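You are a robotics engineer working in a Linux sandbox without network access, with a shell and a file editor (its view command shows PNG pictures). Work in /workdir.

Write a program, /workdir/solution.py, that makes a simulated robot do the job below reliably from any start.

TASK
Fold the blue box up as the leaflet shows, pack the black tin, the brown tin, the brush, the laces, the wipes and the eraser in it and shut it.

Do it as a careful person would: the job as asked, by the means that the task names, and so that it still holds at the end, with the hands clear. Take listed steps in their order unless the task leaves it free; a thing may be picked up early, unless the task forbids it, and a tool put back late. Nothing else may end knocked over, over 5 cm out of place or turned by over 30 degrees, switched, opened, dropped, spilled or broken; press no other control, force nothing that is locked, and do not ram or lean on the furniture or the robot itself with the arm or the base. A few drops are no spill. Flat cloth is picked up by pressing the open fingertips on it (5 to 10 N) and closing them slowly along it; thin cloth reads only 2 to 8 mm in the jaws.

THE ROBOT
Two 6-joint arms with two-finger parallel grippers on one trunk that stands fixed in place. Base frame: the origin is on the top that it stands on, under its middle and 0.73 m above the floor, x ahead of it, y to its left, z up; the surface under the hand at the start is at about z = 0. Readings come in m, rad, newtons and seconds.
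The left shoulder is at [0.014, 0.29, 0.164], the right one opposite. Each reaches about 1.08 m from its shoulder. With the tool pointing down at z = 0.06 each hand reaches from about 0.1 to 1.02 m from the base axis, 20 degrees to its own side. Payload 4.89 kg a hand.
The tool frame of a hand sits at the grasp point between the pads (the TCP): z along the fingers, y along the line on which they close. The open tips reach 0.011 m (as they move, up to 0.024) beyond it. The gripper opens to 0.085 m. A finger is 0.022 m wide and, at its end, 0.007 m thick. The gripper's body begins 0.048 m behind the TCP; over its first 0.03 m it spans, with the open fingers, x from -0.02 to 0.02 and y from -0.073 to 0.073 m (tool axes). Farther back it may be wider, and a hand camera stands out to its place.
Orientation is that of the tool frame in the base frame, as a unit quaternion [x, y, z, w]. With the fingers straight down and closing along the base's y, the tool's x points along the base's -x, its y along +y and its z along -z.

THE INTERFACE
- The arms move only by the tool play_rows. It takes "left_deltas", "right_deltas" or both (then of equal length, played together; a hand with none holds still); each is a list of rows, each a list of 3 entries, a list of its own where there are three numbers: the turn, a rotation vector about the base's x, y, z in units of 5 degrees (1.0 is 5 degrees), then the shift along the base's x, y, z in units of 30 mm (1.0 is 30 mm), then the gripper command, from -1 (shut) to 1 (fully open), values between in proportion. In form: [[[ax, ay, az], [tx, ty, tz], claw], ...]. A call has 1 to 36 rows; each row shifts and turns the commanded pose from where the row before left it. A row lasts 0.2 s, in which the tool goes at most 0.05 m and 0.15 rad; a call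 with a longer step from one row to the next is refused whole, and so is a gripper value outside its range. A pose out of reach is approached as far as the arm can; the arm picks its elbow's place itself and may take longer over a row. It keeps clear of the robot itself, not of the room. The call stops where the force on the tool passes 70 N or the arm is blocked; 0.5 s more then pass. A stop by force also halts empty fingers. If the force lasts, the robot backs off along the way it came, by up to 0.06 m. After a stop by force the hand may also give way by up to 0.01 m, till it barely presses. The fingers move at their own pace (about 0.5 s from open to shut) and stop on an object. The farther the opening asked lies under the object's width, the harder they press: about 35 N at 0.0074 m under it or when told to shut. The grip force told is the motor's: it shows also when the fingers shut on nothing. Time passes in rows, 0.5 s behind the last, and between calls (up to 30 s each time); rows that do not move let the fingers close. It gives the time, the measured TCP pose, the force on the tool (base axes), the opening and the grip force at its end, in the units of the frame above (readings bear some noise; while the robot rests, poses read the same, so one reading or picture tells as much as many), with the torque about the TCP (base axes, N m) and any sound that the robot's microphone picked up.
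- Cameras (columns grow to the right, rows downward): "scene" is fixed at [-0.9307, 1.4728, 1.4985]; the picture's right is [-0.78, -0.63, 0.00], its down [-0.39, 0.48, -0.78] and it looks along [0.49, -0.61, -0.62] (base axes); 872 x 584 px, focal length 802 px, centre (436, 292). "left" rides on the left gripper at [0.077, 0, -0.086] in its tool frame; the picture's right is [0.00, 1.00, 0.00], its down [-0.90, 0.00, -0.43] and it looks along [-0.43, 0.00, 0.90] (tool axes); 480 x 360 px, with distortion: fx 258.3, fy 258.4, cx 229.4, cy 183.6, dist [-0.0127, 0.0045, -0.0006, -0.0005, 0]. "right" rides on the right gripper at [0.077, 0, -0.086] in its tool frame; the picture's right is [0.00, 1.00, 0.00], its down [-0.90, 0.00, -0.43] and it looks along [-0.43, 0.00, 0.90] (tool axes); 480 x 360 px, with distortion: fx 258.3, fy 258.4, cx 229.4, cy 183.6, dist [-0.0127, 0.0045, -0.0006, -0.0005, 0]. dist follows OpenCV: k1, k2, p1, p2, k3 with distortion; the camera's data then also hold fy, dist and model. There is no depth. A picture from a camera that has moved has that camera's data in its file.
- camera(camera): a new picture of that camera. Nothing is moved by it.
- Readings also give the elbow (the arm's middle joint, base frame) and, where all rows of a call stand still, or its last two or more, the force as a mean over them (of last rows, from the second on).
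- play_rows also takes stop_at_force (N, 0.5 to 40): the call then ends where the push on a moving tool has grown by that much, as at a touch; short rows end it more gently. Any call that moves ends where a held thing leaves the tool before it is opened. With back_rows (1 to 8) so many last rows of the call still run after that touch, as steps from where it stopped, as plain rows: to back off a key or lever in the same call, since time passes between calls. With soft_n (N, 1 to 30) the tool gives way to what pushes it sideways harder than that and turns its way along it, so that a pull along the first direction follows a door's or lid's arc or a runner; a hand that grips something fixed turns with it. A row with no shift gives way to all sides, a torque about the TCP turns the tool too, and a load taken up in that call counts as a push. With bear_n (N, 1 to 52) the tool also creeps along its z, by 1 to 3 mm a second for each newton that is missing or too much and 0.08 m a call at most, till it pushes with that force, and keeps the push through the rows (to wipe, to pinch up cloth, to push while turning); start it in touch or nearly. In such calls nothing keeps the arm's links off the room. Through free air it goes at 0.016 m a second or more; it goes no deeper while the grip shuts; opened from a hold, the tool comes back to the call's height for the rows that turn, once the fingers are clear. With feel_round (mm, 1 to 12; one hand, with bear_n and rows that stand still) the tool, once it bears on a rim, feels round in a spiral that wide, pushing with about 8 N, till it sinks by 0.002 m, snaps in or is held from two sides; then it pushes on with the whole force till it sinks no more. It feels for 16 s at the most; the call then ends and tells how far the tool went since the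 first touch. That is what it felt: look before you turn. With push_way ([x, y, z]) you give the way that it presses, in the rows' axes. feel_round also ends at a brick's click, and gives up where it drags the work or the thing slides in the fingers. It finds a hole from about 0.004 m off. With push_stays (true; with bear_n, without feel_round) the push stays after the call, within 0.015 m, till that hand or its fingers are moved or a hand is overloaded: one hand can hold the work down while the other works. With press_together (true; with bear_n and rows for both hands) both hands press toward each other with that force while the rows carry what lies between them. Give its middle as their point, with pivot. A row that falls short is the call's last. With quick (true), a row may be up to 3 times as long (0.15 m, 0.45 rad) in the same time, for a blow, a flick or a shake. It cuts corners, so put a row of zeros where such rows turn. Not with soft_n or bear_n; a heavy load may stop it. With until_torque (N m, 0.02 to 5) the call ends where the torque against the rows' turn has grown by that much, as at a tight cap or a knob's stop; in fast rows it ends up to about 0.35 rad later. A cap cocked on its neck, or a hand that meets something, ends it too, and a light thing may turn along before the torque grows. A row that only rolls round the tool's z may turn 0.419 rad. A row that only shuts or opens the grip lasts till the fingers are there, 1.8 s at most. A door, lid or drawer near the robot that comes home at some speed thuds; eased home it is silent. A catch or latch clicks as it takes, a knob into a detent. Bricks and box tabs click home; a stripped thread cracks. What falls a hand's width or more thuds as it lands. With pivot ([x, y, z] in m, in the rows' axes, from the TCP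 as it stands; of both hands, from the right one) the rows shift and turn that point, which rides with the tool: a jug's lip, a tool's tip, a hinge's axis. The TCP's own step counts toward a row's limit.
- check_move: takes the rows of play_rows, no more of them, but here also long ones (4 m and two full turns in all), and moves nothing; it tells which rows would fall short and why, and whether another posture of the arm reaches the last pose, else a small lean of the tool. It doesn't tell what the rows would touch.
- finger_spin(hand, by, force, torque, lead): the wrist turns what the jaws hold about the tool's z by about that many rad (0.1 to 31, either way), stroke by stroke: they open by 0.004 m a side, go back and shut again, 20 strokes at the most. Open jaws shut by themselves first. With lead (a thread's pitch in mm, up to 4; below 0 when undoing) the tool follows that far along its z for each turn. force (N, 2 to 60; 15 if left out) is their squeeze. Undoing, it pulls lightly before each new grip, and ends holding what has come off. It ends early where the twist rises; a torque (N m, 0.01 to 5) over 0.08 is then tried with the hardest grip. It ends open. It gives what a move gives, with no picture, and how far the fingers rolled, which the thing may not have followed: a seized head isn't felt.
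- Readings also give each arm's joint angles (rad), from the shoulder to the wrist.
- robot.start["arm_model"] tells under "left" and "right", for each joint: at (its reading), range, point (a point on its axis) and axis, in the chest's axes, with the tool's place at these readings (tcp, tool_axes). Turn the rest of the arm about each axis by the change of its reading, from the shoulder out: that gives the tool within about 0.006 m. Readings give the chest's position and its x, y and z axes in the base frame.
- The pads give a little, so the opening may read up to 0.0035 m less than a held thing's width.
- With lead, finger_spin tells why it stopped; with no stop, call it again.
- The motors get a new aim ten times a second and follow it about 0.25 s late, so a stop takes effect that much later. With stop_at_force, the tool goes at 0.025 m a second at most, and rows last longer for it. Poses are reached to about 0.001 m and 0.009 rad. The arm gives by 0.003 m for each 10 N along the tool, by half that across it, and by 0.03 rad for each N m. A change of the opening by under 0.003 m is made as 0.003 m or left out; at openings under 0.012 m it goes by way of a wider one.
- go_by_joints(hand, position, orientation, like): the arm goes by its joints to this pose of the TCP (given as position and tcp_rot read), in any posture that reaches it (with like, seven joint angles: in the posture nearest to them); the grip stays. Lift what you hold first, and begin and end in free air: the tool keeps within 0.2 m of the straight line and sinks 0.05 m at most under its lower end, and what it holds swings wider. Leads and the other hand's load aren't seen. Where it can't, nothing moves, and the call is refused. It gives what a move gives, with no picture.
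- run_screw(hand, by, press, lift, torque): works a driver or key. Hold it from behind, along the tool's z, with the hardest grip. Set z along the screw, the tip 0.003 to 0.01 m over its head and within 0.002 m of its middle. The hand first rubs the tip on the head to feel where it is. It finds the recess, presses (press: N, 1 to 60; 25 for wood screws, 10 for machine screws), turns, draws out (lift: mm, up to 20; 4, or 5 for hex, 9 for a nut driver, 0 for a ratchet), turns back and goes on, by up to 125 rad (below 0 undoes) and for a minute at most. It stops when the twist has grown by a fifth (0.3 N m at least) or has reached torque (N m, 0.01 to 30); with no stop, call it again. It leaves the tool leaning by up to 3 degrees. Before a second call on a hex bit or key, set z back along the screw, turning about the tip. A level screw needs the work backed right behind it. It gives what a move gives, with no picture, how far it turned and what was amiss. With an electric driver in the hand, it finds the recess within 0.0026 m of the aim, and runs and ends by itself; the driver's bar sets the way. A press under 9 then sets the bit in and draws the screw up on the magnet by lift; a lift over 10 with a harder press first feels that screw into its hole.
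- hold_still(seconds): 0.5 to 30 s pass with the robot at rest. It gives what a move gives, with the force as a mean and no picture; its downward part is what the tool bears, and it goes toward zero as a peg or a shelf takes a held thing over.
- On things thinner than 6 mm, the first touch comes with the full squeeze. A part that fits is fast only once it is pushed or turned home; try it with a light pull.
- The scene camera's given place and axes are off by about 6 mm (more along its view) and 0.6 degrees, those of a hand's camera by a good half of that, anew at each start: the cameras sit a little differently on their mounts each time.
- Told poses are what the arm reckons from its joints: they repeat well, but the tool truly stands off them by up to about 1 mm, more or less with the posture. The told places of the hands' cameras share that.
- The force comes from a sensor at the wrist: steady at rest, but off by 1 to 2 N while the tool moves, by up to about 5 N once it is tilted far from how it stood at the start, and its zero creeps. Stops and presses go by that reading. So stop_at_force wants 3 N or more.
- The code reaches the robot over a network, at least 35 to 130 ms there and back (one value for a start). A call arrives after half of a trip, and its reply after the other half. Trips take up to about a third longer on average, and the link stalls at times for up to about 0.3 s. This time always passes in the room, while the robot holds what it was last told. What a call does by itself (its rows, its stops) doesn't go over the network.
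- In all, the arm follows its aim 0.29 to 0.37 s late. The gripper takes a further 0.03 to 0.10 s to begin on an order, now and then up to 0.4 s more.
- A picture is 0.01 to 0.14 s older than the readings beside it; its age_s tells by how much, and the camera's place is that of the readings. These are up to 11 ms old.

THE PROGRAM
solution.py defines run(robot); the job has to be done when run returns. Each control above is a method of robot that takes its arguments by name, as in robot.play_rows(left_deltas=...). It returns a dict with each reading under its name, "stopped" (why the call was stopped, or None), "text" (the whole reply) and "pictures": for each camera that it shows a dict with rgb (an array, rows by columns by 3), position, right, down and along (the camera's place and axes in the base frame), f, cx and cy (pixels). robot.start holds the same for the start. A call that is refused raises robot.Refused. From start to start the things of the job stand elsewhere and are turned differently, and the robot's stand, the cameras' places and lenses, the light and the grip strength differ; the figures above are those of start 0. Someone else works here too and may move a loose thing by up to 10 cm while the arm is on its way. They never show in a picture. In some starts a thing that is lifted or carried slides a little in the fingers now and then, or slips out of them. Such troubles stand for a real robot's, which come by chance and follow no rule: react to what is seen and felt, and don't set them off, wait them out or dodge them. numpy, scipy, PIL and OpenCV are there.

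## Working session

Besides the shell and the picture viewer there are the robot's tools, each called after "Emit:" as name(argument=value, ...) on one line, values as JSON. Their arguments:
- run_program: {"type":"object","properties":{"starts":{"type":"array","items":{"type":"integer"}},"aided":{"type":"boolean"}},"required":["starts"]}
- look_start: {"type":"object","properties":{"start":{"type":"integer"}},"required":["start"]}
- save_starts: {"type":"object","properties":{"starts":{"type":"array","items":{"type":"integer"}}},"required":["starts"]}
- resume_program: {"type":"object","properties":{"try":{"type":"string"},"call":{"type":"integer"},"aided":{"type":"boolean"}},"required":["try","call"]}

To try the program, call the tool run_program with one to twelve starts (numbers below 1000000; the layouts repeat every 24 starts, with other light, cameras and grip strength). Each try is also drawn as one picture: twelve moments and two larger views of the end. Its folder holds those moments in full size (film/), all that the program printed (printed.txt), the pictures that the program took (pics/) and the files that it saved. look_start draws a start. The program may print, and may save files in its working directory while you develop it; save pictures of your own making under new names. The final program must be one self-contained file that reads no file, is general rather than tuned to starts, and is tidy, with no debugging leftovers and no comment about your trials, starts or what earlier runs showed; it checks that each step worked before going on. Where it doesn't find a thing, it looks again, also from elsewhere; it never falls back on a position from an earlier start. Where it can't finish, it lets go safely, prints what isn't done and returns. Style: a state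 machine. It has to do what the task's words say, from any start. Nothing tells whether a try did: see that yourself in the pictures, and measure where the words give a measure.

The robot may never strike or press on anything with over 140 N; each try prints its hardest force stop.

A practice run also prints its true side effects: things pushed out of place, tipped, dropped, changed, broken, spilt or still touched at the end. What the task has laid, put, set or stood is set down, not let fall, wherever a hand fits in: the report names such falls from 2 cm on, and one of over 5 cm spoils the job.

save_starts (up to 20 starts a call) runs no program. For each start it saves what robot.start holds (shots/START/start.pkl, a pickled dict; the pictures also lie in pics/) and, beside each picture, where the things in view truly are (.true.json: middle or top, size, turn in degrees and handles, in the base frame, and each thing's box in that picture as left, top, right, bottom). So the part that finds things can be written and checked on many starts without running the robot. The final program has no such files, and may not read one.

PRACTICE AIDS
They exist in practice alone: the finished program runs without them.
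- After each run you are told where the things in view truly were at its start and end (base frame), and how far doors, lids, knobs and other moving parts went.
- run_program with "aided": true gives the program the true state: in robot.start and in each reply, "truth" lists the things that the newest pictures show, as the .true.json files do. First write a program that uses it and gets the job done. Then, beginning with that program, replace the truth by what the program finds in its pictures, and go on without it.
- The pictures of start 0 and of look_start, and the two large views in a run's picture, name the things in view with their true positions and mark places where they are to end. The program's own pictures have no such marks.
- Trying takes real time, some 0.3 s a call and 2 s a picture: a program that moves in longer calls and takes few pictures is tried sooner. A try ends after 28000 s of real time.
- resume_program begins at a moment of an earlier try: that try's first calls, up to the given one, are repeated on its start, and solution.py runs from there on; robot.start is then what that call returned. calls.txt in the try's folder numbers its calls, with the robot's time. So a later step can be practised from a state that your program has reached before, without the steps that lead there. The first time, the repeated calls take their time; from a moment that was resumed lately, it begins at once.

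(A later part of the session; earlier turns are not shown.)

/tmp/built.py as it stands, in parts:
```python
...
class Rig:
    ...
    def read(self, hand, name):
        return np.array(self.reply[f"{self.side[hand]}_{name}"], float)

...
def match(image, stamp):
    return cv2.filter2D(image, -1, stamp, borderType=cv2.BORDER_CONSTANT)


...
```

Emit:
run_program(starts=[1,2,6,12,21,9], aided=true)

```text
start 1: the program ran to its end; ended at 954 s after 583 calls; force stops 1, the hardest at 70 N; side effects: none; picture: runs/062_start1/film.png
truly, at the start (base frame, m): blue box middle [0.233, -0.122, 0.002], turned -172.0 degrees; black tin middle [0.279, 0.171, 0.011], turned -30.0 degrees; blue box inside top [0.233, -0.124, 0.003], turned -172.0 degrees; brown tin middle [0.19, 0.247, 0.011], turned 170.0 degrees; brush middle [0.269, 0.328, 0.012], turned 156.0 degrees; laces middle [0.019, 0.128, 0.009], turned 82.0 degrees; wipes middle [0.153, 0.163, 0.01], turned -164.0 degrees; eraser middle [0.381, 0.14, 0.009], turned -50.0 degrees; blue box left front ear middle [0.349, 0.007, 0.002], turned to -0.0 degrees (shut 90.0, open 0.0); blue box left side middle [0.365, -0.104, 0.002], turned to 0.0 degrees (shut 90.0, open 0.0); blue box left back ear middle [0.38, -0.216, 0.002], turned to 0.0 degrees (shut 90.0, open 0.0); blue box front wall middle [0.218, -0.01, 0.002], turned to -0.0 degrees (shut 90.0, open 0.0); blue box wall top middle [0.214, 0.02, 0.002], turned to -0.0 degrees (shut 90.0, open 0.0); blue box inner wall middle [0.21, 0.049, 0.002], turned to -0.0 degrees (shut 90.0, open 0.0); blue box back wall middle [0.248, -0.234, 0.002], turned to -0.0 degrees (shut 90.0, open 0.0)
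truly, at the end (base frame, m): blue box middle [0.2, -0.013, 0.002], turned 172.0 degrees; black tin middle [0.364, 0.405, 0.011], turned -30.0 degrees; blue box inside top [0.199, -0.015, 0.003], turned 172.0 degrees; brown tin middle [0.19, 0.247, 0.011], turned 170.0 degrees; brush middle [0.269, 0.328, 0.012], turned 156.0 degrees; laces middle [0.019, 0.128, 0.009], turned 82.0 degrees; wipes middle [0.365, 0.495, 0.01], turned 180.0 degrees; eraser middle [0.381, 0.14, 0.009], turned -50.0 degrees; blue box inner wall middle [0.214, 0.096, 0.064], turned to 70.9 degrees (shut 90.0, open 0.0); blue box wall top middle [0.216, 0.112, 0.042], turned to 16.2 degrees (shut 90.0, open 0.0); blue box right front ear middle [0.128, 0.082, 0.034], turned to 87.1 degrees (shut 90.0, open 0.0); blue box front wall middle [0.213, 0.091, 0.02], turned to 44.6 degrees (shut 90.0, open 0.0); blue box left front ear middle [0.292, 0.06, 0.033], turned to 86.5 degrees (shut 90.0, open 0.0); blue box left lid wing middle [0.292, -0.252, 0.002], turned to 0.0 degrees (shut 90.0, open 0.0); blue box lid flap middle [0.157, -0.335, 0.002], turned to 0.0 degrees (shut 90.0, open 0.0); blue box lid middle [0.171, -0.233, 0.002], turned to 0.0 degrees (shut 90.0, open 0.0)
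truly, parts that move: blue box left front ear turns from 90 (shut) to 0 (open) degrees: -0 at the start, -0.2 to 146.2 on the way, 86.5 at the end; blue box left side turns from 90 (shut) to 0 (open) degrees: 0 at the start, 0 to 134.2 on the way, 79.5 at the end; blue box left back ear turns from 90 (shut) to 0 (open) degrees: 0 at the start, -0.2 to 144 on the way, 84.3 at the end; blue box front wall turns from 90 (shut) to 0 (open) degrees: -0 at the start, -0.1 to 91.4 on the way, 44.6 at the end; blue box wall top turns from 90 (shut) to 0 (open) degrees: -0 at the start, -2.5 to 32.5 on the way, 16.2 at the end; blue box inner wall turns from 90 (shut) to 0 (open) degrees: -0 at the start, -0 to 120.2 on the way, 70.9 at the end; blue box back wall turns from 90 (shut) to 0 (open) degrees: -0 at the start, -0.7 to 0.3 on the way, -0 at the end; blue box left lid wing turns from 90 (shut) to 0 (open) degrees: 0 at the start, 0 to 0 on the way, 0 at the end
 share 0.84 err(-0.1 0.3 -0.2) | 172.0 0 FW:0.9 IW:56.9 LBE:84.8 LFE:86.4 LS:79.2 RBE:87.6 RFE:87.1 RS:77.4 WT:1.3
[310 t532] fold front wall
    call 326 play_rows stopped in row 3 (right hand): the held thing left the tool; the commanded pose is now the measured one None
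    look 201,20,7.8 share 0.85 err(0.1 0.6 -0.2) | 172.0 0 FW:50.5 IW:24.8 LBE:84.8 LFE:86.6 LS:79 RBE:87.6 RFE:87.1 RS:77.3 WT:1.1
[337 t579] fold tabs
    call 353 play_rows stopped in row 3 (left hand): the held thing left the tool; the commanded pose is now the measured one None
fold (tabs): the inner wall is not against the front wall
[354 t608] recover tabs
    look 196,46,7.1 share 0.73 err(0.1 -0.9 0.1) | 173.0 0 FW:51.7 IW:55.4 LBE:84.6 LFE:86.6 LS:79.5 RBE:87.3 RFE:87.1 RS:77.4 WT:1.5
[380 t648] plan tabs
[380 t648] fold tabs
fold (tabs): the inner wall is not against the front wall
[396 t681] recover tabs
    look 199,13,7.5 share 0.85 err(0.3 -0.8 -0.5) | 172.0 0 FW:52.3 IW:70.9 LBE:84.4 LFE:85.9 LS:79.5 RBE:87 RFE:85.2 RS:77.5 WT:16.2
[423 t724] plan tabs
[423 t724] park tabs
park (brush): there is no way to set it aside
[423 t724] recover brush
    look 199,14,7.5 share 0.70 err(0.0 -0.5 -0.5) | 172.0 0 FW:52.3 IW:70.9 LBE:84.4 LFE:85.9 LS:79.5 RBE:87 RFE:85.2 RS:77.5 WT:16.2
[449 t761] plan brush
[449 t761] park tabs
park (brush): there is no way to set it aside
[449 t761] recover brush
    look 199,13,7.5 share 0.70 err(-0.1 -0.6 -0.5) | 172.0 0 FW:52.3 IW:70.9 LBE:84.4 LFE:85.9 LS:79.5 RBE:87 RFE:85.2 RS:77.5 WT:16.2
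[478 t801] plan brush
[478 t801] fold tabs
fold (tabs): the inner wall is not against the front wall
[494 t832] recover tabs
    look 199,13,7.5 share 0.71 err(-0.7 0.4 -0.5) | 172.0 0 FW:44.6 IW:70.9 LBE:84.3 LFE:86.5 LS:79.5 RBE:86.9 RFE:87.1 RS:77.5 WT:16.2
[524 t876] plan tabs
[524 t876] park tabs
park (brush): there is no way to set it aside
[524 t876] recover brush
    look 199,13,7.5 share 0.70 err(-0.6 0.2 -0.5) | 172.0 0 FW:44.6 IW:70.9 LBE:84.3 LFE:86.5 LS:79.5 RBE:86.9 RFE:87.1 RS:77.5 WT:16.2
[553 t910] plan brush
[553 t910] park tabs
park (brush): there is no way to set it aside
[553 t910] recover brush
    look 199,13,7.5 share 0.70 err(-0.6 0.1 -0.5) | 172.0 0 FW:44.6 IW:70.9 LBE:84.3 LFE:86.5 LS:79.5 RBE:86.9 RFE:87.1 RS:77.5 WT:16.2
[582 t946] plan brush
[582 t946] park tabs
park (brush): there is no way to set it aside
[582 t946] give_up brush
Not done: tabs, far wing, near wing, flap, black tin, brown tin, brush, laces, wipes, eraser, lid

start 2: the program ran to its end; ended at 1285 s after 745 calls; force stops 1, the hardest at 70 N; side effects: none; picture: runs/062_start2/film.png
truly, at the start (base frame, m): blue box middle [0.181, 0.17, 0.002], turned 0.0 degrees; black tin middle [0.187, -0.179, 0.011], turned -166.0 degrees; blue box inside top [0.181, 0.172, 0.003], turned 0.0 degrees; brown tin middle [0.232, -0.334, 0.011], turned -106.0 degrees; brush middle [0.049, -0.154, 0.012], turned 82.0 degrees; laces middle [0.123, -0.073, 0.009], turned -4.0 degrees; wipes middle [0.337, -0.199, 0.01], turned 3.0 degrees; eraser middle [0.298, -0.104, 0.009], turned 123.0 degrees; finished boot middle [0.637, -0.46, 0.045], turned -82.0 degrees; leaflet middle [0.447, 0.245, 0.133], turned -89.0 degrees; blue box right front ear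 middle [0.315, 0.059, 0.002], turned to -0.0 degrees (shut 90.0, open 0.0); blue box right side middle [0.314, 0.171, 0.002], turned to 0.0 degrees (shut 90.0, open 0.0); blue box right back ear middle [0.313, 0.284, 0.002], turned to 0.0 degrees (shut 90.0, open 0.0)
truly, at the end (base frame, m): blue box wall top middle [0.218, -0.177, 0.055], turned to 87.2 degrees (shut 90.0, open 0.0); blue box front wall middle [0.218, -0.18, 0.028], turned to 89.5 degrees (shut 90.0, open 0.0); blue box inner wall middle [0.218, -0.173, 0.029], turned to 92.0 degrees (shut 90.0, open 0.0); blue box lid flap middle [0.218, -0.169, 0.03], turned to 86.6 degrees (shut 90.0, open 0.0); leaflet middle [0.447, 0.245, 0.133], turned -89.0 degrees; blue box lid middle [0.218, -0.086, 0.053], turned to 93.2 degrees (shut 90.0, open 0.0); blue box right lid wing middle [0.319, -0.089, 0.033], turned to 92.1 degrees (shut 90.0, open 0.0); blue box right side middle [0.325, -0.093, 0.028], turned to 89.4 degrees (shut 90.0, open 0.0); blue box left lid wing middle [0.116, -0.09, 0.033], turned to 89.2 degrees (shut 90.0, open 0.0); blue box left side middle [0.111, -0.094, 0.028], turned to 89.4 degrees (shut 90.0, open 0.0); blue box back wall middle [0.218, -0.006, 0.028], turned to 87.7 degrees (shut 90.0, open 0.0); finished boot middle [0.637, -0.46, 0.045], turned -82.0 degrees
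truly, parts that move: blue box right front ear turns from 90 (shut) to 0 (open) degrees: -0 at the start, -0.7 to 147.4 on the way, 89.6 at the end; blue box right side turns from 90 (shut) to 0 (open) degrees: 0 at the start, 0 to 134.5 on the way, 89.4 at the end; blue box right back ear turns from 90 (shut) to 0 (open) degrees: 0 at the start, -0.6 to 143.2 on the way, 89.5 at the end; blue box inner wall turns from 90 (shut) to 0 (open) degrees: -0 at the start, -0 to 121.7 on the way, 92 at the end; blue box wall top turns from 90 (shut) to 0 (open) degrees: -0 at the start, -2.6 to 95 on the way, 87.2 at the end; blue box front wall turns from 90 (shut) to 0 (open) degrees: -0 at the start, -0.1 to 90.6 on the way, 89.5 at the end; blue box left side turns from 90 (shut) to 0 (open) degrees: 0 at the start, 0 to 129.5 on the way, 89.4 at the end; blue box left front ear turns from 90 (shut) to 0 (open) degrees: -0 at the start, -0.4 to 148.3 on the way, 89.6 at the end
ecover near wing
    look 200,-63,14.9 share 0.88 err(-0.4 -2.4 -0.1) | 15.0 0 FW:89.5 IW:87.8 LBE:87.8 LFE:89.6 LS:89.7 RBE:84.2 RFE:89.6 RW:93.6 RS:89.7 WT:91.4
[523 t904] plan near wing
[523 t904] fold near wing
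    call 542 play_rows stopped in row 3 (right hand): the held thing left the tool; the commanded pose is now the measured one None
    look 204,-62,15.0 share 0.81 err(0.2 -3.2 0.0) | 15.0 0 FW:89.5 IW:87.9 LBE:87.8 LFE:89.6 LW:90.3 LS:89.6 RBE:84.1 RFE:89.6 RW:93.6 RS:89.7 WT:91.3
[553 t966] slide flap
    look 220,-92,0.5 share 0.82 err(-0.3 -3.0 0.5) | 0.0 0 FW:89.5 IW:89.5 LBE:87.7 LFE:89.6 LW:90.3 LS:89.6 RBE:84.1 RFE:89.6 RW:93.6 RS:89.6 WT:89.8
[572 t994] fold flap
    call 591 play_rows stopped in row 3 (right hand): the held thing left the tool; the commanded pose is now the measured one None
    look 218,-93,0.1 share 0.83 err(-0.6 -3.3 0.1) | 0.0 0 FW:89.5 IW:89.5 LBE:87.7 LFE:89.6 LW:90.3 LS:89.5 FLAP:60.2 RBE:84 RFE:89.6 RW:93.6 RS:89.6 WT:89.7
[602 t1046] pack black tin
    see black tin score 0.91 off(-1.9 0.7 0.0) err(-2.6 -0.5 0.0)
    see black tin score 0.90 off(0.2 0.3 0.0) err(-1.4 -1.1 0.0)
[615 t1067] pack brown tin
    see brown tin score 0.88 off(-1.2 1.0 0.0) err(-2.1 -0.2 0.0)
pack (brown tin): a pose was out of reach
[620 t1072] recover brown tin
    look 218,-93,0.2 share 0.91 err(-0.8 -3.3 0.2) | 0.0 0 FW:89.5 IW:89.5 LBE:87.7 LFE:89.6 LW:90.3 LS:89.5 FLAP:60.2 RBE:84 RFE:89.6 RW:93.6 RS:89.6 WT:89.7
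[638 t1096] plan brown tin
[638 t1096] pack brown tin
    see brown tin score 0.89 off(-0.8 1.0 0.0) err(-2.1 -0.7 0.0)
    see brown tin score 0.89 off(0.7 -1.0 0.0) err(-1.0 -2.2 0.0)
[651 t1119] pack brush
    see brush score 0.56 off(-2.2 0.0 -0.5) err(-3.6 -1.1 0.0)
    see brush score 0.82 off(1.0 -1.2 0.9) err(-1.7 -1.6 1.0)
[664 t1139] pack laces
    see laces score 0.76 off(-1.3 -0.0 0.0) err(-2.4 -0.8 0.0)
    see laces score 0.86 off(0.0 -1.0 -0.2) err(-0.9 -2.2 0.0)
[677 t1159] pack wipes
    see wipes score 0.77 off(0.0 -0.7 0.6) err(-1.1 -2.9 0.0)
    see wipes score 0.88 off(0.0 -0.8 -0.2) err(1.1 -1.1 0.0)
[690 t1178] pack eraser
    see eraser score 0.90 off(-0.8 1.7 0.2) err(-2.0 0.4 -0.2)
    see eraser score 0.93 off(0.0 -1.0 0.4) err(-1.9 -1.1 0.6)
[703 t1203] fold lid
    look 216,-92,0.4 share 0.81 err(-1.6 0.6 0.4) | 0.0 0 BW:87.7 FW:89.5 IW:92 LBE:89.5 LFE:89.6 LW:89.2 LS:89.4 LID:93.2 FLAP:86.6 RBE:89.5 RFE:89.6 RW:92.1 RS:89.4 WT:87.2
[743 t1282] leave lid
The box is folded, packed and shut.

start 6: the program ran to its end; ended at 214 s after 135 calls; force stops 0; side effects: none; picture: runs/062_start6/film.png
truly, at the start (base frame, m): blue box middle [0.156, 0.175, 0.002], turned -1.0 degrees; black tin middle [0.035, -0.136, 0.011], turned -90.0 degrees; brown tin middle [0.24, -0.32, 0.011], turned -28.0 degrees; brush middle [0.126, -0.299, 0.012], turned -20.0 degrees; laces middle [0.365, -0.105, 0.009], turned -35.0 degrees; wipes middle [0.175, -0.162, 0.01], turned -161.0 degrees; eraser middle [0.269, -0.21, 0.009], turned 75.0 degrees; leaflet middle [0.434, 0.273, 0.133], turned -85.0 degrees; blue box right side middle [0.289, 0.172, 0.002], turned to 0.0 degrees (shut 90.0, open 0.0); leaflet middle [0.644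, -0.88, 0.133], turned -90.0 degrees
truly, at the end (base frame, m): blue box middle [0.156, 0.175, 0.002], turned -1.0 degrees; blue box inside top [0.156, 0.177, 0.003], turned -1.0 degrees; brown tin middle [0.24, -0.32, 0.011], turned -28.0 degrees; brush middle [0.127, -0.296, 0.012], turned -19.0 degrees; wipes middle [0.175, -0.162, 0.01], turned -161.0 degrees; leaflet middle [0.434, 0.273, 0.133], turned -85.0 degrees; blue box right back ear middle [0.291, 0.284, 0.002], turned to 0.0 degrees (shut 90.0, open 0.0); blue box right lid wing middle [0.284, 0.397, 0.002], turned to 0.0 degrees (shut 90.0, open 0.0); blue box back wall middle [0.159, 0.288, 0.002], turned to -0.0 degrees (shut 90.0, open 0.0); blue box lid middle [0.161, 0.396, 0.002], turned to 0.0 degrees (shut 90.0, open 0.0); blue box right side middle [0.289, 0.172, 0.002], turned to 0.0 degrees (shut 90.0, open 0.0); blue box inner wall middle [0.152, 0.002, 0.002], turned to -0.0 degrees (shut 90.0, open 0.0); blue box lid flap middle [0.163, 0.5, 0.002], turned to 0.0 degrees (shut 90.0, open 0.0); blue box wall top middle [0.153, 0.032, 0.002], turned to -0.0 degrees (shut 90.0, open 0.0); blue box left back ear middle [0.026, 0.29, 0.002], turned to 0.0 degrees (shut 90.0, open 0.0); blue box left lid wing middle [0.039, 0.402, 0.002], turned to 0.0 degrees (shut 90.0, open 0.0)
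truly, parts that move: blue box right side turns from 90 (shut) to 0 (open) degrees: 0 at the start, 0 to 0 on the way, 0 at the end; blue box right back ear turns from 90 (shut) to 0 (open) degrees: 0 at the start, 0 to 0 on the way, 0 at the end; blue box right front ear turns from 90 (shut) to 0 (open) degrees: -0 at the start, -0 to -0 on the way, -0 at the end; blue box inner wall turns from 90 (shut) to 0 (open) degrees: -0 at the start, -0 to -0 on the way, -0 at the end; blue box wall top turns from 90 (shut) to 0 (open) degrees: -0 at the start, -0 to -0 on the way, -0 at the end; blue box front wall turns from 90 (shut) to 0 (open) degrees: -0 at the start, -0 to -0 on the way, -0 at the end; blue box left side turns from 90 (shut) to 0 (open) degrees: 0 at the start, 0 to 0 on the way, 0 at the end; blue box left front ear turns from 90 (shut) to 0 (open) degrees: -0 at the start, -0 to -0 on the way, -0 at the end
[0 t0] survey 
    box err(-1.1 -0.1 -0.5) leaflet [0.337 0.27  4.   ] {'laces': 3, 'wipes': 2, 'eraser': 3, 'brush': 3, 'black tin': 2, 'brown tin': 4}
[30 t48] find 
[30 t48] plan 
[30 t48] park far side
    see black tin score 0.91 off(0.2 0.0 0.0) err(-1.6 1.0 0.0)
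    see black tin score 0.91 off(0.0 2.0 0.0) err(-2.0 3.0 0.0)
[43 t86] park far side
    see brush score 0.45 off(2.7 -2.2 -0.6) err(-0.1 -1.0 -1.3)
park (brush): a pose was out of reach
[48 t96] recover brush
recover (brush): the right hand finds no free way
[58 t99] recover brush
    look 154,175,-1.7 share 1.00 err(-1.6 -0.1 -0.7) | -1.0 0 
[82 t128] plan brush
[82 t128] park far side
    see brush score 0.48 off(1.2 1.1 -0.6) err(-1.7 2.2 -0.8)
park (brush): a pose was out of reach
[87 t151] recover brush
recover (brush): the right hand finds no free way
[97 t154] recover brush
    look 154,175,-1.7 share 1.00 err(-1.8 -0.2 -0.7) | -1.0 0 
[124 t188] plan brush
[124 t188] park far side
    see brush score 0.48 off(0.8 1.5 -0.2) err(-2.1 2.7 -0.9)
park (brush): a pose was out of reach
[131 t208] give_up brush
Not done: far side, near side, far back ear, far front ear, near back ear, near front ear, inner wall, front wall, tabs, far wing, near wing, flap, black tin, brown tin, brush, laces, wipes, eraser, lid

start 12: the program ran to its end; ended at 428 s after 243 calls; force stops 0; side effects: none; picture: runs/062_start12/film.png
truly, at the start (base frame, m): blue box middle [0.153, 0.222, 0.002], turned 10.0 degrees; black tin middle [0.191, -0.249, 0.011], turned 104.0 degrees; blue box inside top [0.152, 0.224, 0.003], turned 10.0 degrees; brown tin middle [0.222, -0.036, 0.011], turned 23.0 degrees; brush middle [0.395, -0.119, 0.012], turned -66.0 degrees; laces middle [0.094, -0.055, 0.009], turned -126.0 degrees; wipes middle [0.321, -0.014, 0.01], turned -115.0 degrees; leaflet middle [0.573, 0.177, 0.133], turned -73.0 degrees; finished boot middle [0.637, -0.41, 0.045], turned -82.0 degrees; blue box right back ear middle [0.264, 0.356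, 0.002], turned to 0.0 degrees (shut 90.0, open 0.0); blue box right lid wing middle [0.235, 0.465, 0.002], turned to 0.0 degrees (shut 90.0, open 0.0); blue box front wall middle [0.172, 0.111, 0.002], turned to -0.0 degrees (shut 90.0, open 0.0); blue box back wall middle [0.133, 0.334, 0.002], turned to -0.0 degrees (shut 90.0, open 0.0); blue box wall top middle [0.177, 0.081, 0.002], turned to -0.0 degrees (shut 90.0, open 0.0)
truly, at the end (base frame, m): blue box middle [0.153, 0.222, 0.002], turned 10.0 degrees; black tin middle [0.191, -0.249, 0.011], turned 104.0 degrees; blue box inside top [0.152, 0.224, 0.003], turned 10.0 degrees; brown tin middle [0.364, -0.405, 0.011], turned 19.0 degrees; brush middle [0.366, -0.33, 0.012], turned 0.0 degrees; laces middle [0.089, -0.049, 0.009], turned -128.0 degrees; wipes middle [0.365, -0.495, 0.01], turned 180.0 degrees; eraser middle [0.364, -0.255, 0.009], turned 0.0 degrees; blue box right back ear middle [0.264, 0.356, 0.002], turned to 0.0 degrees (shut 90.0, open 0.0); blue box right side middle [0.284, 0.245, 0.002], turned to 0.0 degrees (shut 90.0, open 0.0); blue box back wall middle [0.133, 0.334, 0.002], turned to -0.0 degrees (shut 90.0, open 0.0); blue box right lid wing middle [0.235, 0.465, 0.002], turned to 0.0 degrees (shut 90.0, open 0.0); blue box right front ear middle [0.303, 0.134, 0.002], turned to -0.0 degrees (shut 90.0, open 0.0); blue box lid middle [0.115, 0.44, 0.002], turned to 0.0 degrees (shut 90.0, open 0.0); finished boot middle [0.637, -0.41, 0.045], turned -82.0 degrees; blue box front wall middle [0.172, 0.111, 0.002], turned to -0.0 degrees (shut 90.0, open 0.0)
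truly, parts that move: blue box right back ear turns from 90 (shut) to 0 (open) degrees: 0 at the start, 0 to 0 on the way, 0 at the end; blue box right lid wing turns from 90 (shut) to 0 (open) degrees: 0 at the start, 0 to 0 on the way, 0 at the end; blue box front wall turns from 90 (shut) to 0 (open) degrees: -0 at the start, -0 to -0 on the way, -0 at the end; blue box back wall turns from 90 (shut) to 0 (open) degrees: -0 at the start, -0 to -0 on the way, -0 at the end; blue box wall top turns from 90 (shut) to 0 (open) degrees: -0 at the start, -0 to -0 on the way, -0 at the end; blue box right front ear turns from 90 (shut) to 0 (open) degrees: -0 at the start, -0 to -0 on the way, -0 at the end; blue box right side turns from 90 (shut) to 0 (open) degrees: 0 at the start, 0 to 0 on the way, 0 at the end; blue box inner wall turns from 90 (shut) to 0 (open) degrees: -0 at the start, -0 to -0 on the way, -0 at the end
[0 t0] survey 
    box err(-0.8 -0.6 -0.2) leaflet [ 0.481  0.156 16.   ] {'laces': 1, 'wipes': 0, 'eraser': 1, 'brush': 2, 'black tin': 1, 'brown tin': 1}
[30 t47] find 
[30 t47] plan 
[30 t47] park far side
    see brown tin score 0.87 off(0.8 0.3 0.0) err(0.2 0.2 0.0)
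park (brown tin): the brown tin is not in the fingers
[36 t74] recover brown tin
    look 152,221,9.8 share 1.00 err(-1.1 -0.7 -0.2) | 10.0 0 
[60 t103] plan brown tin
[60 t103] park far side
    see brown tin score 0.87 off(1.1 0.2 0.0) err(0.1 0.4 0.0)
    see brown tin score 0.86 off(-0.4 -0.1 0.0) err(0.6 -0.1 0.0)
[73 t134] park far side
    see brush score 0.51 off(0.0 1.5 0.5) err(-0.8 0.3 1.0)
    see brush score 0.51 off(1.0 -0.7 0.0) err(0.0 -0.7 0.0)
[86 t153] park far side
    see laces score 0.69 off(1.0 -0.4 -0.2) err(-0.2 -1.1 -0.6)
park (laces): the laces is not in the fingers
[92 t164] recover laces
    look 152,221,9.8 share 1.00 err(-1.1 -0.7 -0.2) | 10.0 0 
[118 t204] plan laces
[118 t204] park far side
    see laces score 0.69 off(0.6 -1.1 0.0) err(0.4 -0.9 -0.6)
park (laces): the laces is not in the fingers
[125 t225] recover laces
    look 152,221,9.8 share 1.00 err(-1.0 -0.6 -0.2) | 10.0 0 
[151 t263] plan laces
[151 t263] park far side
    see laces score 0.69 off(0.3 -1.3 0.0) err(-0.2 -1.7 -0.8)
park (laces): a pose was out of reach
[157 t282] recover laces
    look 152,222,9.7 share 1.00 err(-1.2 -0.5 -0.3) | 10.0 0 
[182 t317] plan laces
[182 t317] park far side
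    see laces score 0.69 off(-0.1 -1.4 0.0) err(-0.6 -1.8 -0.2)
park (laces): the laces is not in the fingers
[189 t338] recover laces
    look 152,221,9.8 share 1.00 err(-0.9 -0.7 -0.2) | 10.0 0 
[215 t376] plan laces
[215 t376] park far side
    see wipes score 0.73 off(0.4 0.0 0.0) err(0.1 0.1 -0.0)
    see wipes score 0.73 off(0.4 -0.7 0.0) err(0.4 -0.7 0.0)
[228 t403] park far side
    see eraser score 0.88 off(0.7 -1.1 0.0) err(-0.0 -1.7 0.2)
    see eraser score 0.89 off(-1.3 0.0 0.0) err(-0.3 0.0 0.0)
[241 t424] park far side
park (laces): there is no way to set it aside
[241 t424] give_up laces
Not done: far side, near side, far back ear, far front ear, near back ear, near front ear, inner wall, front wall, tabs, far wing, near wing, flap, black tin, brown tin, brush, laces, wipes, eraser, lid

start 21: the program ran to its end; ended at 1483 s after 865 calls; force stops 3, the hardest at 70 N; side effects: none; picture: runs/062_start21/film.png
truly, at the start (base frame, m): blue box middle [0.162, -0.181, 0.002], turned 180.0 degrees; black tin middle [0.205, 0.118, 0.011], turned 99.0 degrees; blue box inside top [0.162, -0.183, 0.003], turned 180.0 degrees; brown tin middle [-0.003, 0.111, 0.011], turned 39.0 degrees; brush middle [0.087, 0.097, 0.012], turned 89.0 degrees; laces middle [0.203, 0.328, 0.009], turned -27.0 degrees; wipes middle [-0.006, 0.265, 0.01], turned -140.0 degrees; eraser middle [0.165, 0.243, 0.009], turned -23.0 degrees; blue box left front ear middle [0.295, -0.069, 0.002], turned to -0.0 degrees (shut 90.0, open 0.0); blue box left side middle [0.295, -0.182, 0.002], turned to 0.0 degrees (shut 90.0, open 0.0); blue box inner wall middle [0.162, -0.009, 0.002], turned to -0.0 degrees (shut 90.0, open 0.0); blue box wall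 top middle [0.162, -0.038, 0.002], turned to -0.0 degrees (shut 90.0, open 0.0); blue box front wall middle [0.162, -0.068, 0.002], turned to -0.0 degrees (shut 90.0, open 0.0)
truly, at the end (base frame, m): blue box middle [0.219, 0.09, 0.002], turned -180.0 degrees; black tin middle [0.154, 0.063, 0.014], turned 99.0 degrees; blue box inside top [0.219, 0.088, 0.003], turned -180.0 degrees; brown tin middle [0.257, 0.126, 0.014], turned -51.0 degrees; brush middle [0.178, 0.123, 0.015], turned 0.0 degrees; laces middle [0.257, 0.054, 0.012], turned -90.0 degrees; wipes middle [-0.006, 0.265, 0.01], turned -140.0 degrees; eraser middle [0.165, 0.243, 0.009], turned -23.0 degrees; blue box wall top middle [0.219, 0.173, 0.055], turned to 88.5 degrees (shut 90.0, open 0.0); blue box front wall middle [0.219, 0.177, 0.028], turned to 89.5 degrees (shut 90.0, open 0.0); blue box inner wall middle [0.219, 0.17, 0.029], turned to 90.7 degrees (shut 90.0, open 0.0); blue box right side middle [0.112, 0.09, 0.028], turned to 89.4 degrees (shut 90.0, open 0.0); blue box lid flap middle [0.219, -0.224, 0.021], turned to 59.0 degrees (shut 90.0, open 0.0); blue box left lid wing middle [0.32, -0.135, 0.022], turned to 93.8 degrees (shut 90.0, open 0.0); blue box right back ear middle [0.142, 0.005, 0.028], turned to 86.9 degrees (shut 90.0, open 0.0); blue box lid middle [0.219, -0.131, 0.002], turned to -0.0 degrees (shut 90.0, open 0.0)
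truly, parts that move: blue box left front ear turns from 90 (shut) to 0 (open) degrees: -0 at the start, -1.3 to 146.8 on the way, 89.6 at the end; blue box left side turns from 90 (shut) to 0 (open) degrees: 0 at the start, 0 to 134.9 on the way, 89.5 at the end; blue box inner wall turns from 90 (shut) to 0 (open) degrees: -0 at the start, -0 to 122.1 on the way, 90.7 at the end; blue box wall top turns from 90 (shut) to 0 (open) degrees: -0 at the start, -2.5 to 94.2 on the way, 88.5 at the end; blue box front wall turns from 90 (shut) to 0 (open) degrees: -0 at the start, -0.2 to 90.8 on the way, 89.5 at the end; blue box left back ear turns from 90 (shut) to 0 (open) degrees: 0 at the start, -1.3 to 142.8 on the way, 84.1 at the end; blue box right side turns from 90 (shut) to 0 (open) degrees: 0 at the start, 0 to 128.2 on the way, 89.4 at the end; blue box right front ear turns from 90 (shut) to 0 (open) degrees: -0 at the start, -0 to 148 on the way, 89.6 at the end
BE:84.1 LFE:89.6 LW:93.8 LS:89.5 RBE:87 RFE:89.6 RW:91.6 RS:89.5 WT:88.6
[572 t1030] plan flap
[572 t1030] fold flap
fold (flap): stopped in row 4 (right hand): the force on the tool passed its limit at 70 N (the readings are from after the stop); the commanded pose is now the measured one
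[582 t1044] recover flap
    look 219,-90,0.2 share 0.87 err(-0.7 -1.4 0.2) | 180.0 0 FW:89.5 IW:90.6 LBE:84.1 LFE:89.6 LW:93.8 LS:89.5 RBE:86.9 RFE:89.6 RW:91.6 RS:89.5 WT:88.6
[613 t1082] plan flap
[613 t1082] fold flap
    call 632 play_rows stopped in row 3 (left hand): the held thing left the tool; the commanded pose is now the measured one None
    look 218,-90,-0.1 share 0.87 err(-0.6 0.0 -0.1) | -180.0 0 FW:89.5 IW:90.7 LBE:84.1 LFE:89.6 LW:93.8 LS:89.5 FLAP:59 RBE:86.9 RFE:89.6 RW:91.6 RS:89.4 WT:88.5
[643 t1138] pack black tin
    see black tin score 0.89 off(1.6 -1.2 0.0) err(0.7 0.5 0.0)
    see black tin score 0.88 off(0.3 -0.3 0.0) err(0.8 0.9 0.0)
[656 t1160] pack brown tin
    see brown tin score 0.84 off(1.5 -1.1 0.0) err(0.8 0.8 0.0)
    see brown tin score 0.85 off(-0.8 1.7 0.0) err(0.6 1.7 0.0)
[669 t1182] pack brush
    see brush score 0.46 off(0.4 -3.2 -0.6) err(-0.7 -1.3 0.5)
    see brush score 0.55 off(0.0 0.7 0.1) err(0.4 -0.2 0.0)
[682 t1207] pack laces
    see laces score 0.70 off(1.4 -0.3 -2.2) err(1.4 0.2 0.2)
    see laces score 0.48 off(1.1 0.8 0.1) err(-0.4 0.8 0.0)
[695 t1227] pack wipes
    see wipes score 0.74 off(-0.7 -1.1 -0.6) err(-1.5 -0.4 -0.8)
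pack (wipes): a pose was out of reach
[699 t1235] recover wipes
    look 219,-92,-0.1 share 0.88 err(-0.5 -1.8 -0.1) | -180.0 0 FW:89.5 IW:90.7 LBE:84.1 LFE:89.6 LW:93.8 LS:89.5 FLAP:59 RBE:86.9 RFE:89.6 RW:91.6 RS:89.4 WT:88.5
recover (wipes): an item is not found
[741 t1300] recover wipes
    look 218,-92,-0.1 share 0.87 err(-0.6 -1.9 -0.1) | -180.0 0 FW:89.5 IW:90.7 LBE:84.1 LFE:89.6 LW:93.8 LS:89.5 FLAP:59 RBE:86.9 RFE:89.6 RW:91.6 RS:89.4 WT:88.5
recover (wipes): an item is not found
[782 t1360] recover wipes
    look 218,-92,-0.1 share 0.87 err(-0.5 -1.6 -0.1) | -180.0 0 FW:89.5 IW:90.7 LBE:84.1 LFE:89.6 LW:93.8 LS:89.5 FLAP:59 RBE:86.9 RFE:89.6 RW:91.6 RS:89.4 WT:88.5
recover (wipes): an item is not found
[823 t1421] recover wipes
    look 218,-92,-0.1 share 0.87 err(-0.7 -1.9 -0.1) | -180.0 0 FW:89.5 IW:90.7 LBE:84.1 LFE:89.6 LW:93.8 LS:89.5 FLAP:59 RBE:86.9 RFE:89.6 RW:91.6 RS:89.4 WT:88.5
recover (wipes): an item is not found
[864 t1482] give_up wipes
Not done: wipes, eraser, lid

start 9: the program ran to its end; ended at 1140 s after 629 calls; force stops 0; side effects: none; picture: runs/062_start9/film.png
truly, at the start (base frame, m): blue box middle [0.104, 0.196, 0.002], turned -17.0 degrees; black tin middle [0.115, -0.241, 0.011], turned -121.0 degrees; brown tin middle [0.369, -0.205, 0.011], turned -139.0 degrees; brush middle [0.162, -0.128, 0.012], turned 14.0 degrees; laces middle [0.238, -0.05, 0.009], turned 141.0 degrees; eraser middle [0.255, -0.207, 0.009], turned 85.0 degrees; finished boot middle [0.637, -0.36, 0.045], turned -82.0 degrees; leaflet middle [0.502, 0.264, 0.133], turned -92.0 degrees; leaflet middle [0.644, -0.78, 0.133], turned -90.0 degrees
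truly, at the end (base frame, m): blue box wall top middle [0.219, -0.177, 0.055], turned to 87.2 degrees (shut 90.0, open 0.0); blue box front wall middle [0.219, -0.18, 0.028], turned to 89.5 degrees (shut 90.0, open 0.0); blue box inner wall middle [0.219, -0.173, 0.029], turned to 92.0 degrees (shut 90.0, open 0.0); blue box lid flap middle [0.219, -0.169, 0.03], turned to 86.7 degrees (shut 90.0, open 0.0); blue box lid middle [0.219, -0.086, 0.054], turned to 93.0 degrees (shut 90.0, open 0.0); blue box right lid wing middle [0.32, -0.09, 0.033], turned to 92.2 degrees (shut 90.0, open 0.0); blue box right side middle [0.326, -0.094, 0.028], turned to 89.5 degrees (shut 90.0, open 0.0); leaflet middle [0.502, 0.264, 0.133], turned -92.0 degrees; blue box left lid wing middle [0.118, -0.089, 0.033], turned to 91.6 degrees (shut 90.0, open 0.0); blue box left side middle [0.112, -0.093, 0.028], turned to 89.4 degrees (shut 90.0, open 0.0); blue box back wall middle [0.22, -0.006, 0.028], turned to 87.6 degrees (shut 90.0, open 0.0); finished boot middle [0.637, -0.36, 0.045], turned -82.0 degrees
truly, parts that move: blue box right back ear turns from 90 (shut) to 0 (open) degrees: 0 at the start, -0.3 to 145.1 on the way, 89.5 at the end; blue box right side turns from 90 (shut) to 0 (open) degrees: 0 at the start, 0 to 134.3 on the way, 89.5 at the end; blue box right front ear turns from 90 (shut) to 0 (open) degrees: -0 at the start, -0.3 to 142.5 on the way, 89.6 at the end; blue box front wall turns from 90 (shut) to 0 (open) degrees: -0 at the start, -0 to 90.6 on the way, 89.5 at the end; blue box wall top turns from 90 (shut) to 0 (open) degrees: -0 at the start, -2.5 to 94.9 on the way, 87.2 at the end; blue box inner wall turns from 90 (shut) to 0 (open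) degrees: -0 at the start, -0 to 121.9 on the way, 92 at the end; blue box back wall turns from 90 (shut) to 0 (open) degrees: -0 at the start, -0.3 to 87.6 on the way, 87.6 at the end; blue box left side turns from 90 (shut) to 0 (open) degrees: 0 at the start, 0 to 130.4 on the way, 89.4 at the end
6.0 0 FW:89.5 IW:85.9 LBE:89.3 LFE:89.6 LS:89.8 RBE:85.5 RFE:89.6 RS:89.8 WT:93.4
[381 t693] slide far wing
    look 200,-61,14.8 share 0.80 err(0.1 -2.2 -0.2) | 15.0 0 FW:89.5 IW:87.9 LBE:89.2 LFE:89.6 LS:89.8 RBE:85.5 RFE:89.6 RS:89.8 WT:91.3
[400 t721] fold far wing
    call 419 play_rows stopped in row 3 (left hand): the held thing left the tool; the commanded pose is now the measured one None
    look 199,-62,14.8 share 0.78 err(0.4 -2.7 -0.2) | 15.0 0 FW:89.5 IW:88 LBE:89.1 LFE:89.6 LS:89.7 RBE:85.4 RFE:89.6 RW:93.4 RS:89.7 WT:91.2
[430 t782] fold near wing
    call 449 play_rows stopped in row 3 (right hand): the held thing left the tool; the commanded pose is now the measured one None
    look 203,-60,14.9 share 0.78 err(0.4 -2.0 -0.1) | 15.0 0 FW:89.5 IW:88 LBE:89.1 LFE:89.6 LW:92.8 LS:89.6 RBE:85.4 RFE:89.6 RW:93.4 RS:89.7 WT:91.2
[460 t843] slide flap
    look 220,-92,-0.1 share 0.76 err(0.2 -2.7 -0.1) | 0.0 0 FW:89.5 IW:89.8 LBE:89 LFE:89.6 LW:92.8 LS:89.6 RBE:85.3 RFE:89.6 RW:93.4 RS:89.7 WT:89.4
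[479 t871] fold flap
    call 498 play_rows stopped in row 3 (right hand): the held thing left the tool; the commanded pose is now the measured one None
    look 219,-93,-0.5 share 0.86 err(0.3 -2.0 -0.5) | 0.0 0 FW:89.5 IW:89.9 LBE:89 LFE:89.6 LW:92.7 LS:89.6 FLAP:59.9 RBE:85.3 RFE:89.6 RW:93.3 RS:89.6 WT:89.4
[509 t925] pack black tin
    see black tin score 0.92 off(0.9 0.6 0.0) err(-0.3 -0.2 0.0)
    see black tin score 0.91 off(0.9 -1.0 0.0) err(0.5 -1.4 0.0)
[522 t945] pack brown tin
    see brown tin score 0.88 off(0.7 1.0 0.0) err(0.4 -0.5 0.0)
    see brown tin score 0.86 off(1.1 -1.5 0.0) err(0.1 0.1 0.0)
[535 t966] pack brush
    see brush score 0.54 off(0.2 0.0 0.0) err(-2.1 0.3 -0.5)
    see brush score 0.79 off(2.8 -0.7 -0.5) err(-0.2 -1.3 -1.1)
[548 t987] pack laces
    see laces score 0.74 off(-0.2 0.0 -0.6) err(0.2 -0.7 0.0)
    see laces score 0.85 off(0.0 -0.6 0.1) err(-0.4 -0.9 0.5)
[561 t1007] pack wipes
    see wipes score 0.76 off(0.0 -0.7 -0.6) err(0.4 -0.0 -0.6)
    see wipes score 0.86 off(-1.2 0.0 -0.5) err(-0.5 -0.9 -0.0)
[574 t1029] pack eraser
    see eraser score 0.89 off(0.0 -0.2 -0.6) err(-0.4 -0.8 -0.0)
    see eraser score 0.92 off(-1.2 -0.7 -0.1) err(-0.6 -1.4 -0.6)
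[587 t1050] fold lid
    look 221,-95,-0.6 share 0.83 err(1.9 -2.0 -0.6) | 0.0 0 BW:87.6 FW:89.5 IW:92 LBE:89.5 LFE:89.6 LW:91.6 LS:89.4 LID:93 FLAP:86.7 RBE:89.5 RFE:89.6 RW:92.2 RS:89.5 WT:87.2
[627 t1137] leave lid
The box is folded, packed and shut.
```

```bash
cd /workdir; for s in 1 2 6 12 21 9; do echo "== $s"; grep -nE "^(fold|park|pack|slide|recover|check|find|survey|plan) \(|force|call .* (out of|short)" runs/062_start$s/printed.txt | cut -c1-170 | awk '!seen[substr($0,index($0,":"))]++'; done; head -c 1500 runs/062_start6/calls.txt; grep -n "reach" runs/062_start*/calls.txt | cut -c1-250 | head
```

```text
== 1
15:fold (near side): stopped in row 5 (right hand): the force on the tool passed its limit at 70 N (the readings are from after the stop); the commanded pose is now the m
40:fold (tabs): the inner wall is not against the front wall
50:park (brush): there is no way to set it aside
== 2
13:park (laces): the laces has slipped out
59:fold (near wing): stopped in row 4 (left hand): the force on the tool passed its limit at 70 N (the readings are from after the stop); the commanded pose is now the me
76:pack (brown tin): a pose was out of reach
== 6
10:park (brush): a pose was out of reach
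12:recover (brush): the right hand finds no free way
== 12
7:park (brown tin): the brown tin is not in the fingers
19:park (laces): the laces is not in the fingers
31:park (laces): a pose was out of reach
48:park (laces): there is no way to set it aside
== 21
11:park (brush): the brush is not where it was set down
21:fold (near side): stopped in row 6 (left hand): the force on the tool passed its limit at 70 N (the readings are from after the stop); the commanded pose is now the me
59:fold (flap): stopped in row 4 (right hand): the force on the tool passed its limit at 70 N (the readings are from after the stop); the commanded pose is now the measur
85:pack (wipes): a pose was out of reach
88:recover (wipes): an item is not found
== 9
1 1.3 s play_rows
2 5.0 s play_rows
3 5.1 s camera
4 5.2 s camera
5 6.4 s check_move
6 11.3 s play_rows
7 11.4 s check_move
8 16.2 s play_rows
9 16.3 s camera
10 16.4 s check_move
11 18.9 s play_rows
12 19.0 s check_move
13 21.9 s play_rows
14 22.0 s camera
15 22.1 s check_move
16 25.0 s play_rows
17 25.1 s check_move
18 29.2 s play_rows
19 29.3 s camera
20 29.4 s check_move
21 33.5 s play_rows
22 33.6 s check_move
23 36.1 s play_rows
24 36.2 s camera
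25 36.3 s check_move
26 41.0 s play_rows
27 41.1 s camera
28 41.2 s check_move
29 47.8 s play_rows
30 47.9 s camera
31 62.2 s check_move
32 70.0 s play_rows
33 70.1 s camera
34 71.5 s play_rows
35 73.6 s play_rows
36 75.1 s play_rows
37 76.2 s play_rows
38 76.4 s check_move
39 80.5 s play_rows
40 82.8 s play_rows
41 84.3 s play_rows
42 86.0 s play_rows
43 86.1 s camera
44 87.1 s check_move
45 93.6 s play_rows
46 93.7 s camera
47 94.9 s play_rows
48 96.0 s play_rows
49 97.1 s hold_still
50 99.4 s play_rows
51 99.5 s check_move
52 99.6 s check_move
53 99.7 s check_move
54 99.8 s check_move
55 99.9 s check_move
56 100.0 s check_move
57 100.1 s check_move
58 100.2 s check_move
59 101.3 s hold_still
60 102.6 s play_rows
61 102.7 s check_move
62 107.0 s play_rows
63 107.1 s check_move
64 109.6 s play_rows
65 109.7 s camera
66 110.0 s check_move
67 112.5 s play_rows
68 112.6 s check_move
69 116.5 s play_rows
70 116.6 s camera
71 116.8 s check_move
72 119.9 s play_rows
73 120.0 s camera
74 120.7 s check_move
75 123.1 s play_rows
76 123.
```

```bash
cd /workdir && ls runs/062_start1; for s in 1 2 21; do grep -B2 -A2 "passed its limit" runs/062_start$s/printed.txt | cut -c1-110; done; python - <<'EOF'
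import re
for s in (1,2,21):
    P=open(f'/workdir/runs/062_start{s}/printed.txt').read().split('\n'); C=open(f'/workdir/runs/062_start{s}/calls.txt').read().split('\n')
    for i,l in enumerate(P):
        if 'passed its limit' in l:
            a=int(re.match(r'\[(\d+)',[x for x in P[:i] if x.startswith('[')][-1]).group(1)); b=int(re.match(r'\[(\d+)',P[i+1]).group(1))
            print(s,[c.split()[0]+c.split()[3][:2] for c in C[a:b]])
EOF
```

```text
calls.txt
film
film.png
log.pkl
pics
printed.txt
saved.pkl
solution.py
    look 233,121,-7.8 share 0.99 err(-0.5 -0.6 0.2) | -172.0 0 LS:79.1
[88 t162] fold near side
fold (near side): stopped in row 5 (right hand): the force on the tool passed its limit at 70 N (the readings 
[99 t182] recover near side
    look 235,122,-7.8 share 1.00 err(-0.7 -0.3 0.2) | -172.0 0 LS:79
    look 200,-63,14.9 share 0.75 err(0.3 -2.7 -0.1) | 15.0 0 FW:89.5 IW:87.8 LBE:87.8 LFE:89.6 LS:89.7 RBE:84.
[494 t857] fold near wing
fold (near wing): stopped in row 4 (left hand): the force on the tool passed its limit at 70 N (the readings a
[504 t876] recover near wing
    look 200,-63,14.9 share 0.88 err(-0.4 -2.4 -0.1) | 15.0 0 FW:89.5 IW:87.8 LBE:87.8 LFE:89.6 LS:89.7 RBE:84
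    look 200,136,9.6 share 1.00 err(-1.1 0.7 -0.4) | 170.0 0 LBE:-1.2 LFE:-1.2 LS:79.6
[133 t243] fold near side
fold (near side): stopped in row 6 (left hand): the force on the tool passed its limit at 70 N (the readings a
[148 t273] recover near side
    look 204,137,9.3 share 0.90 err(-3.8 0.3 -0.7) | 170.0 0 LBE:-1.2 LFE:-1.2 LS:79.3 RS:13.4
--
    look 219,-89,0.1 share 0.79 err(-0.1 0.3 0.1) | 180.0 0 FW:89.5 IW:90.6 LBE:84.1 LFE:89.6 LW:93.8 LS:89.6 
[531 t978] fold flap
fold (flap): stopped in row 4 (right hand): the force on the tool passed its limit at 70 N (the readings are f
[541 t991] recover flap
    look 219,-90,0.1 share 0.86 err(-0.7 -1.1 0.1) | 180.0 0 FW:89.5 IW:90.6 LBE:84.1 LFE:89.6 LW:93.8 LS:89.5
[572 t1030] plan flap
[572 t1030] fold flap
fold (flap): stopped in row 4 (right hand): the force on the tool passed its limit at 70 N (the readings are f
[582 t1044] recover flap
    look 219,-90,0.2 share 0.87 err(-0.7 -1.4 0.2) | 180.0 0 FW:89.5 IW:90.6 LBE:84.1 LFE:89.6 LW:93.8 LS:89.5
1 ['89ch', '90pl', '91ch', '92pl', '93ca', '94ca', '95pl', '96pl', '97pl', '98pl', '99pl']
2 ['495ch', '496pl', '497ch', '498pl', '499ca', '500ca', '501pl', '502pl', '503pl', '504pl']
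21 ['134ch', '135pl', '136ch', '137pl', '138ca', '139ca', '140pl', '141pl', '142pl', '143pl', '144pl', '145pl', '146ho', '147pl', '148pl']
21 ['532ch', '533pl', '534ch', '535pl', '536ca', '537ca', '538pl', '539pl', '540pl', '541pl']
21 ['573ch', '574pl', '575ch', '576pl', '577ca', '578ca', '579pl', '580pl', '581pl', '582pl']
```

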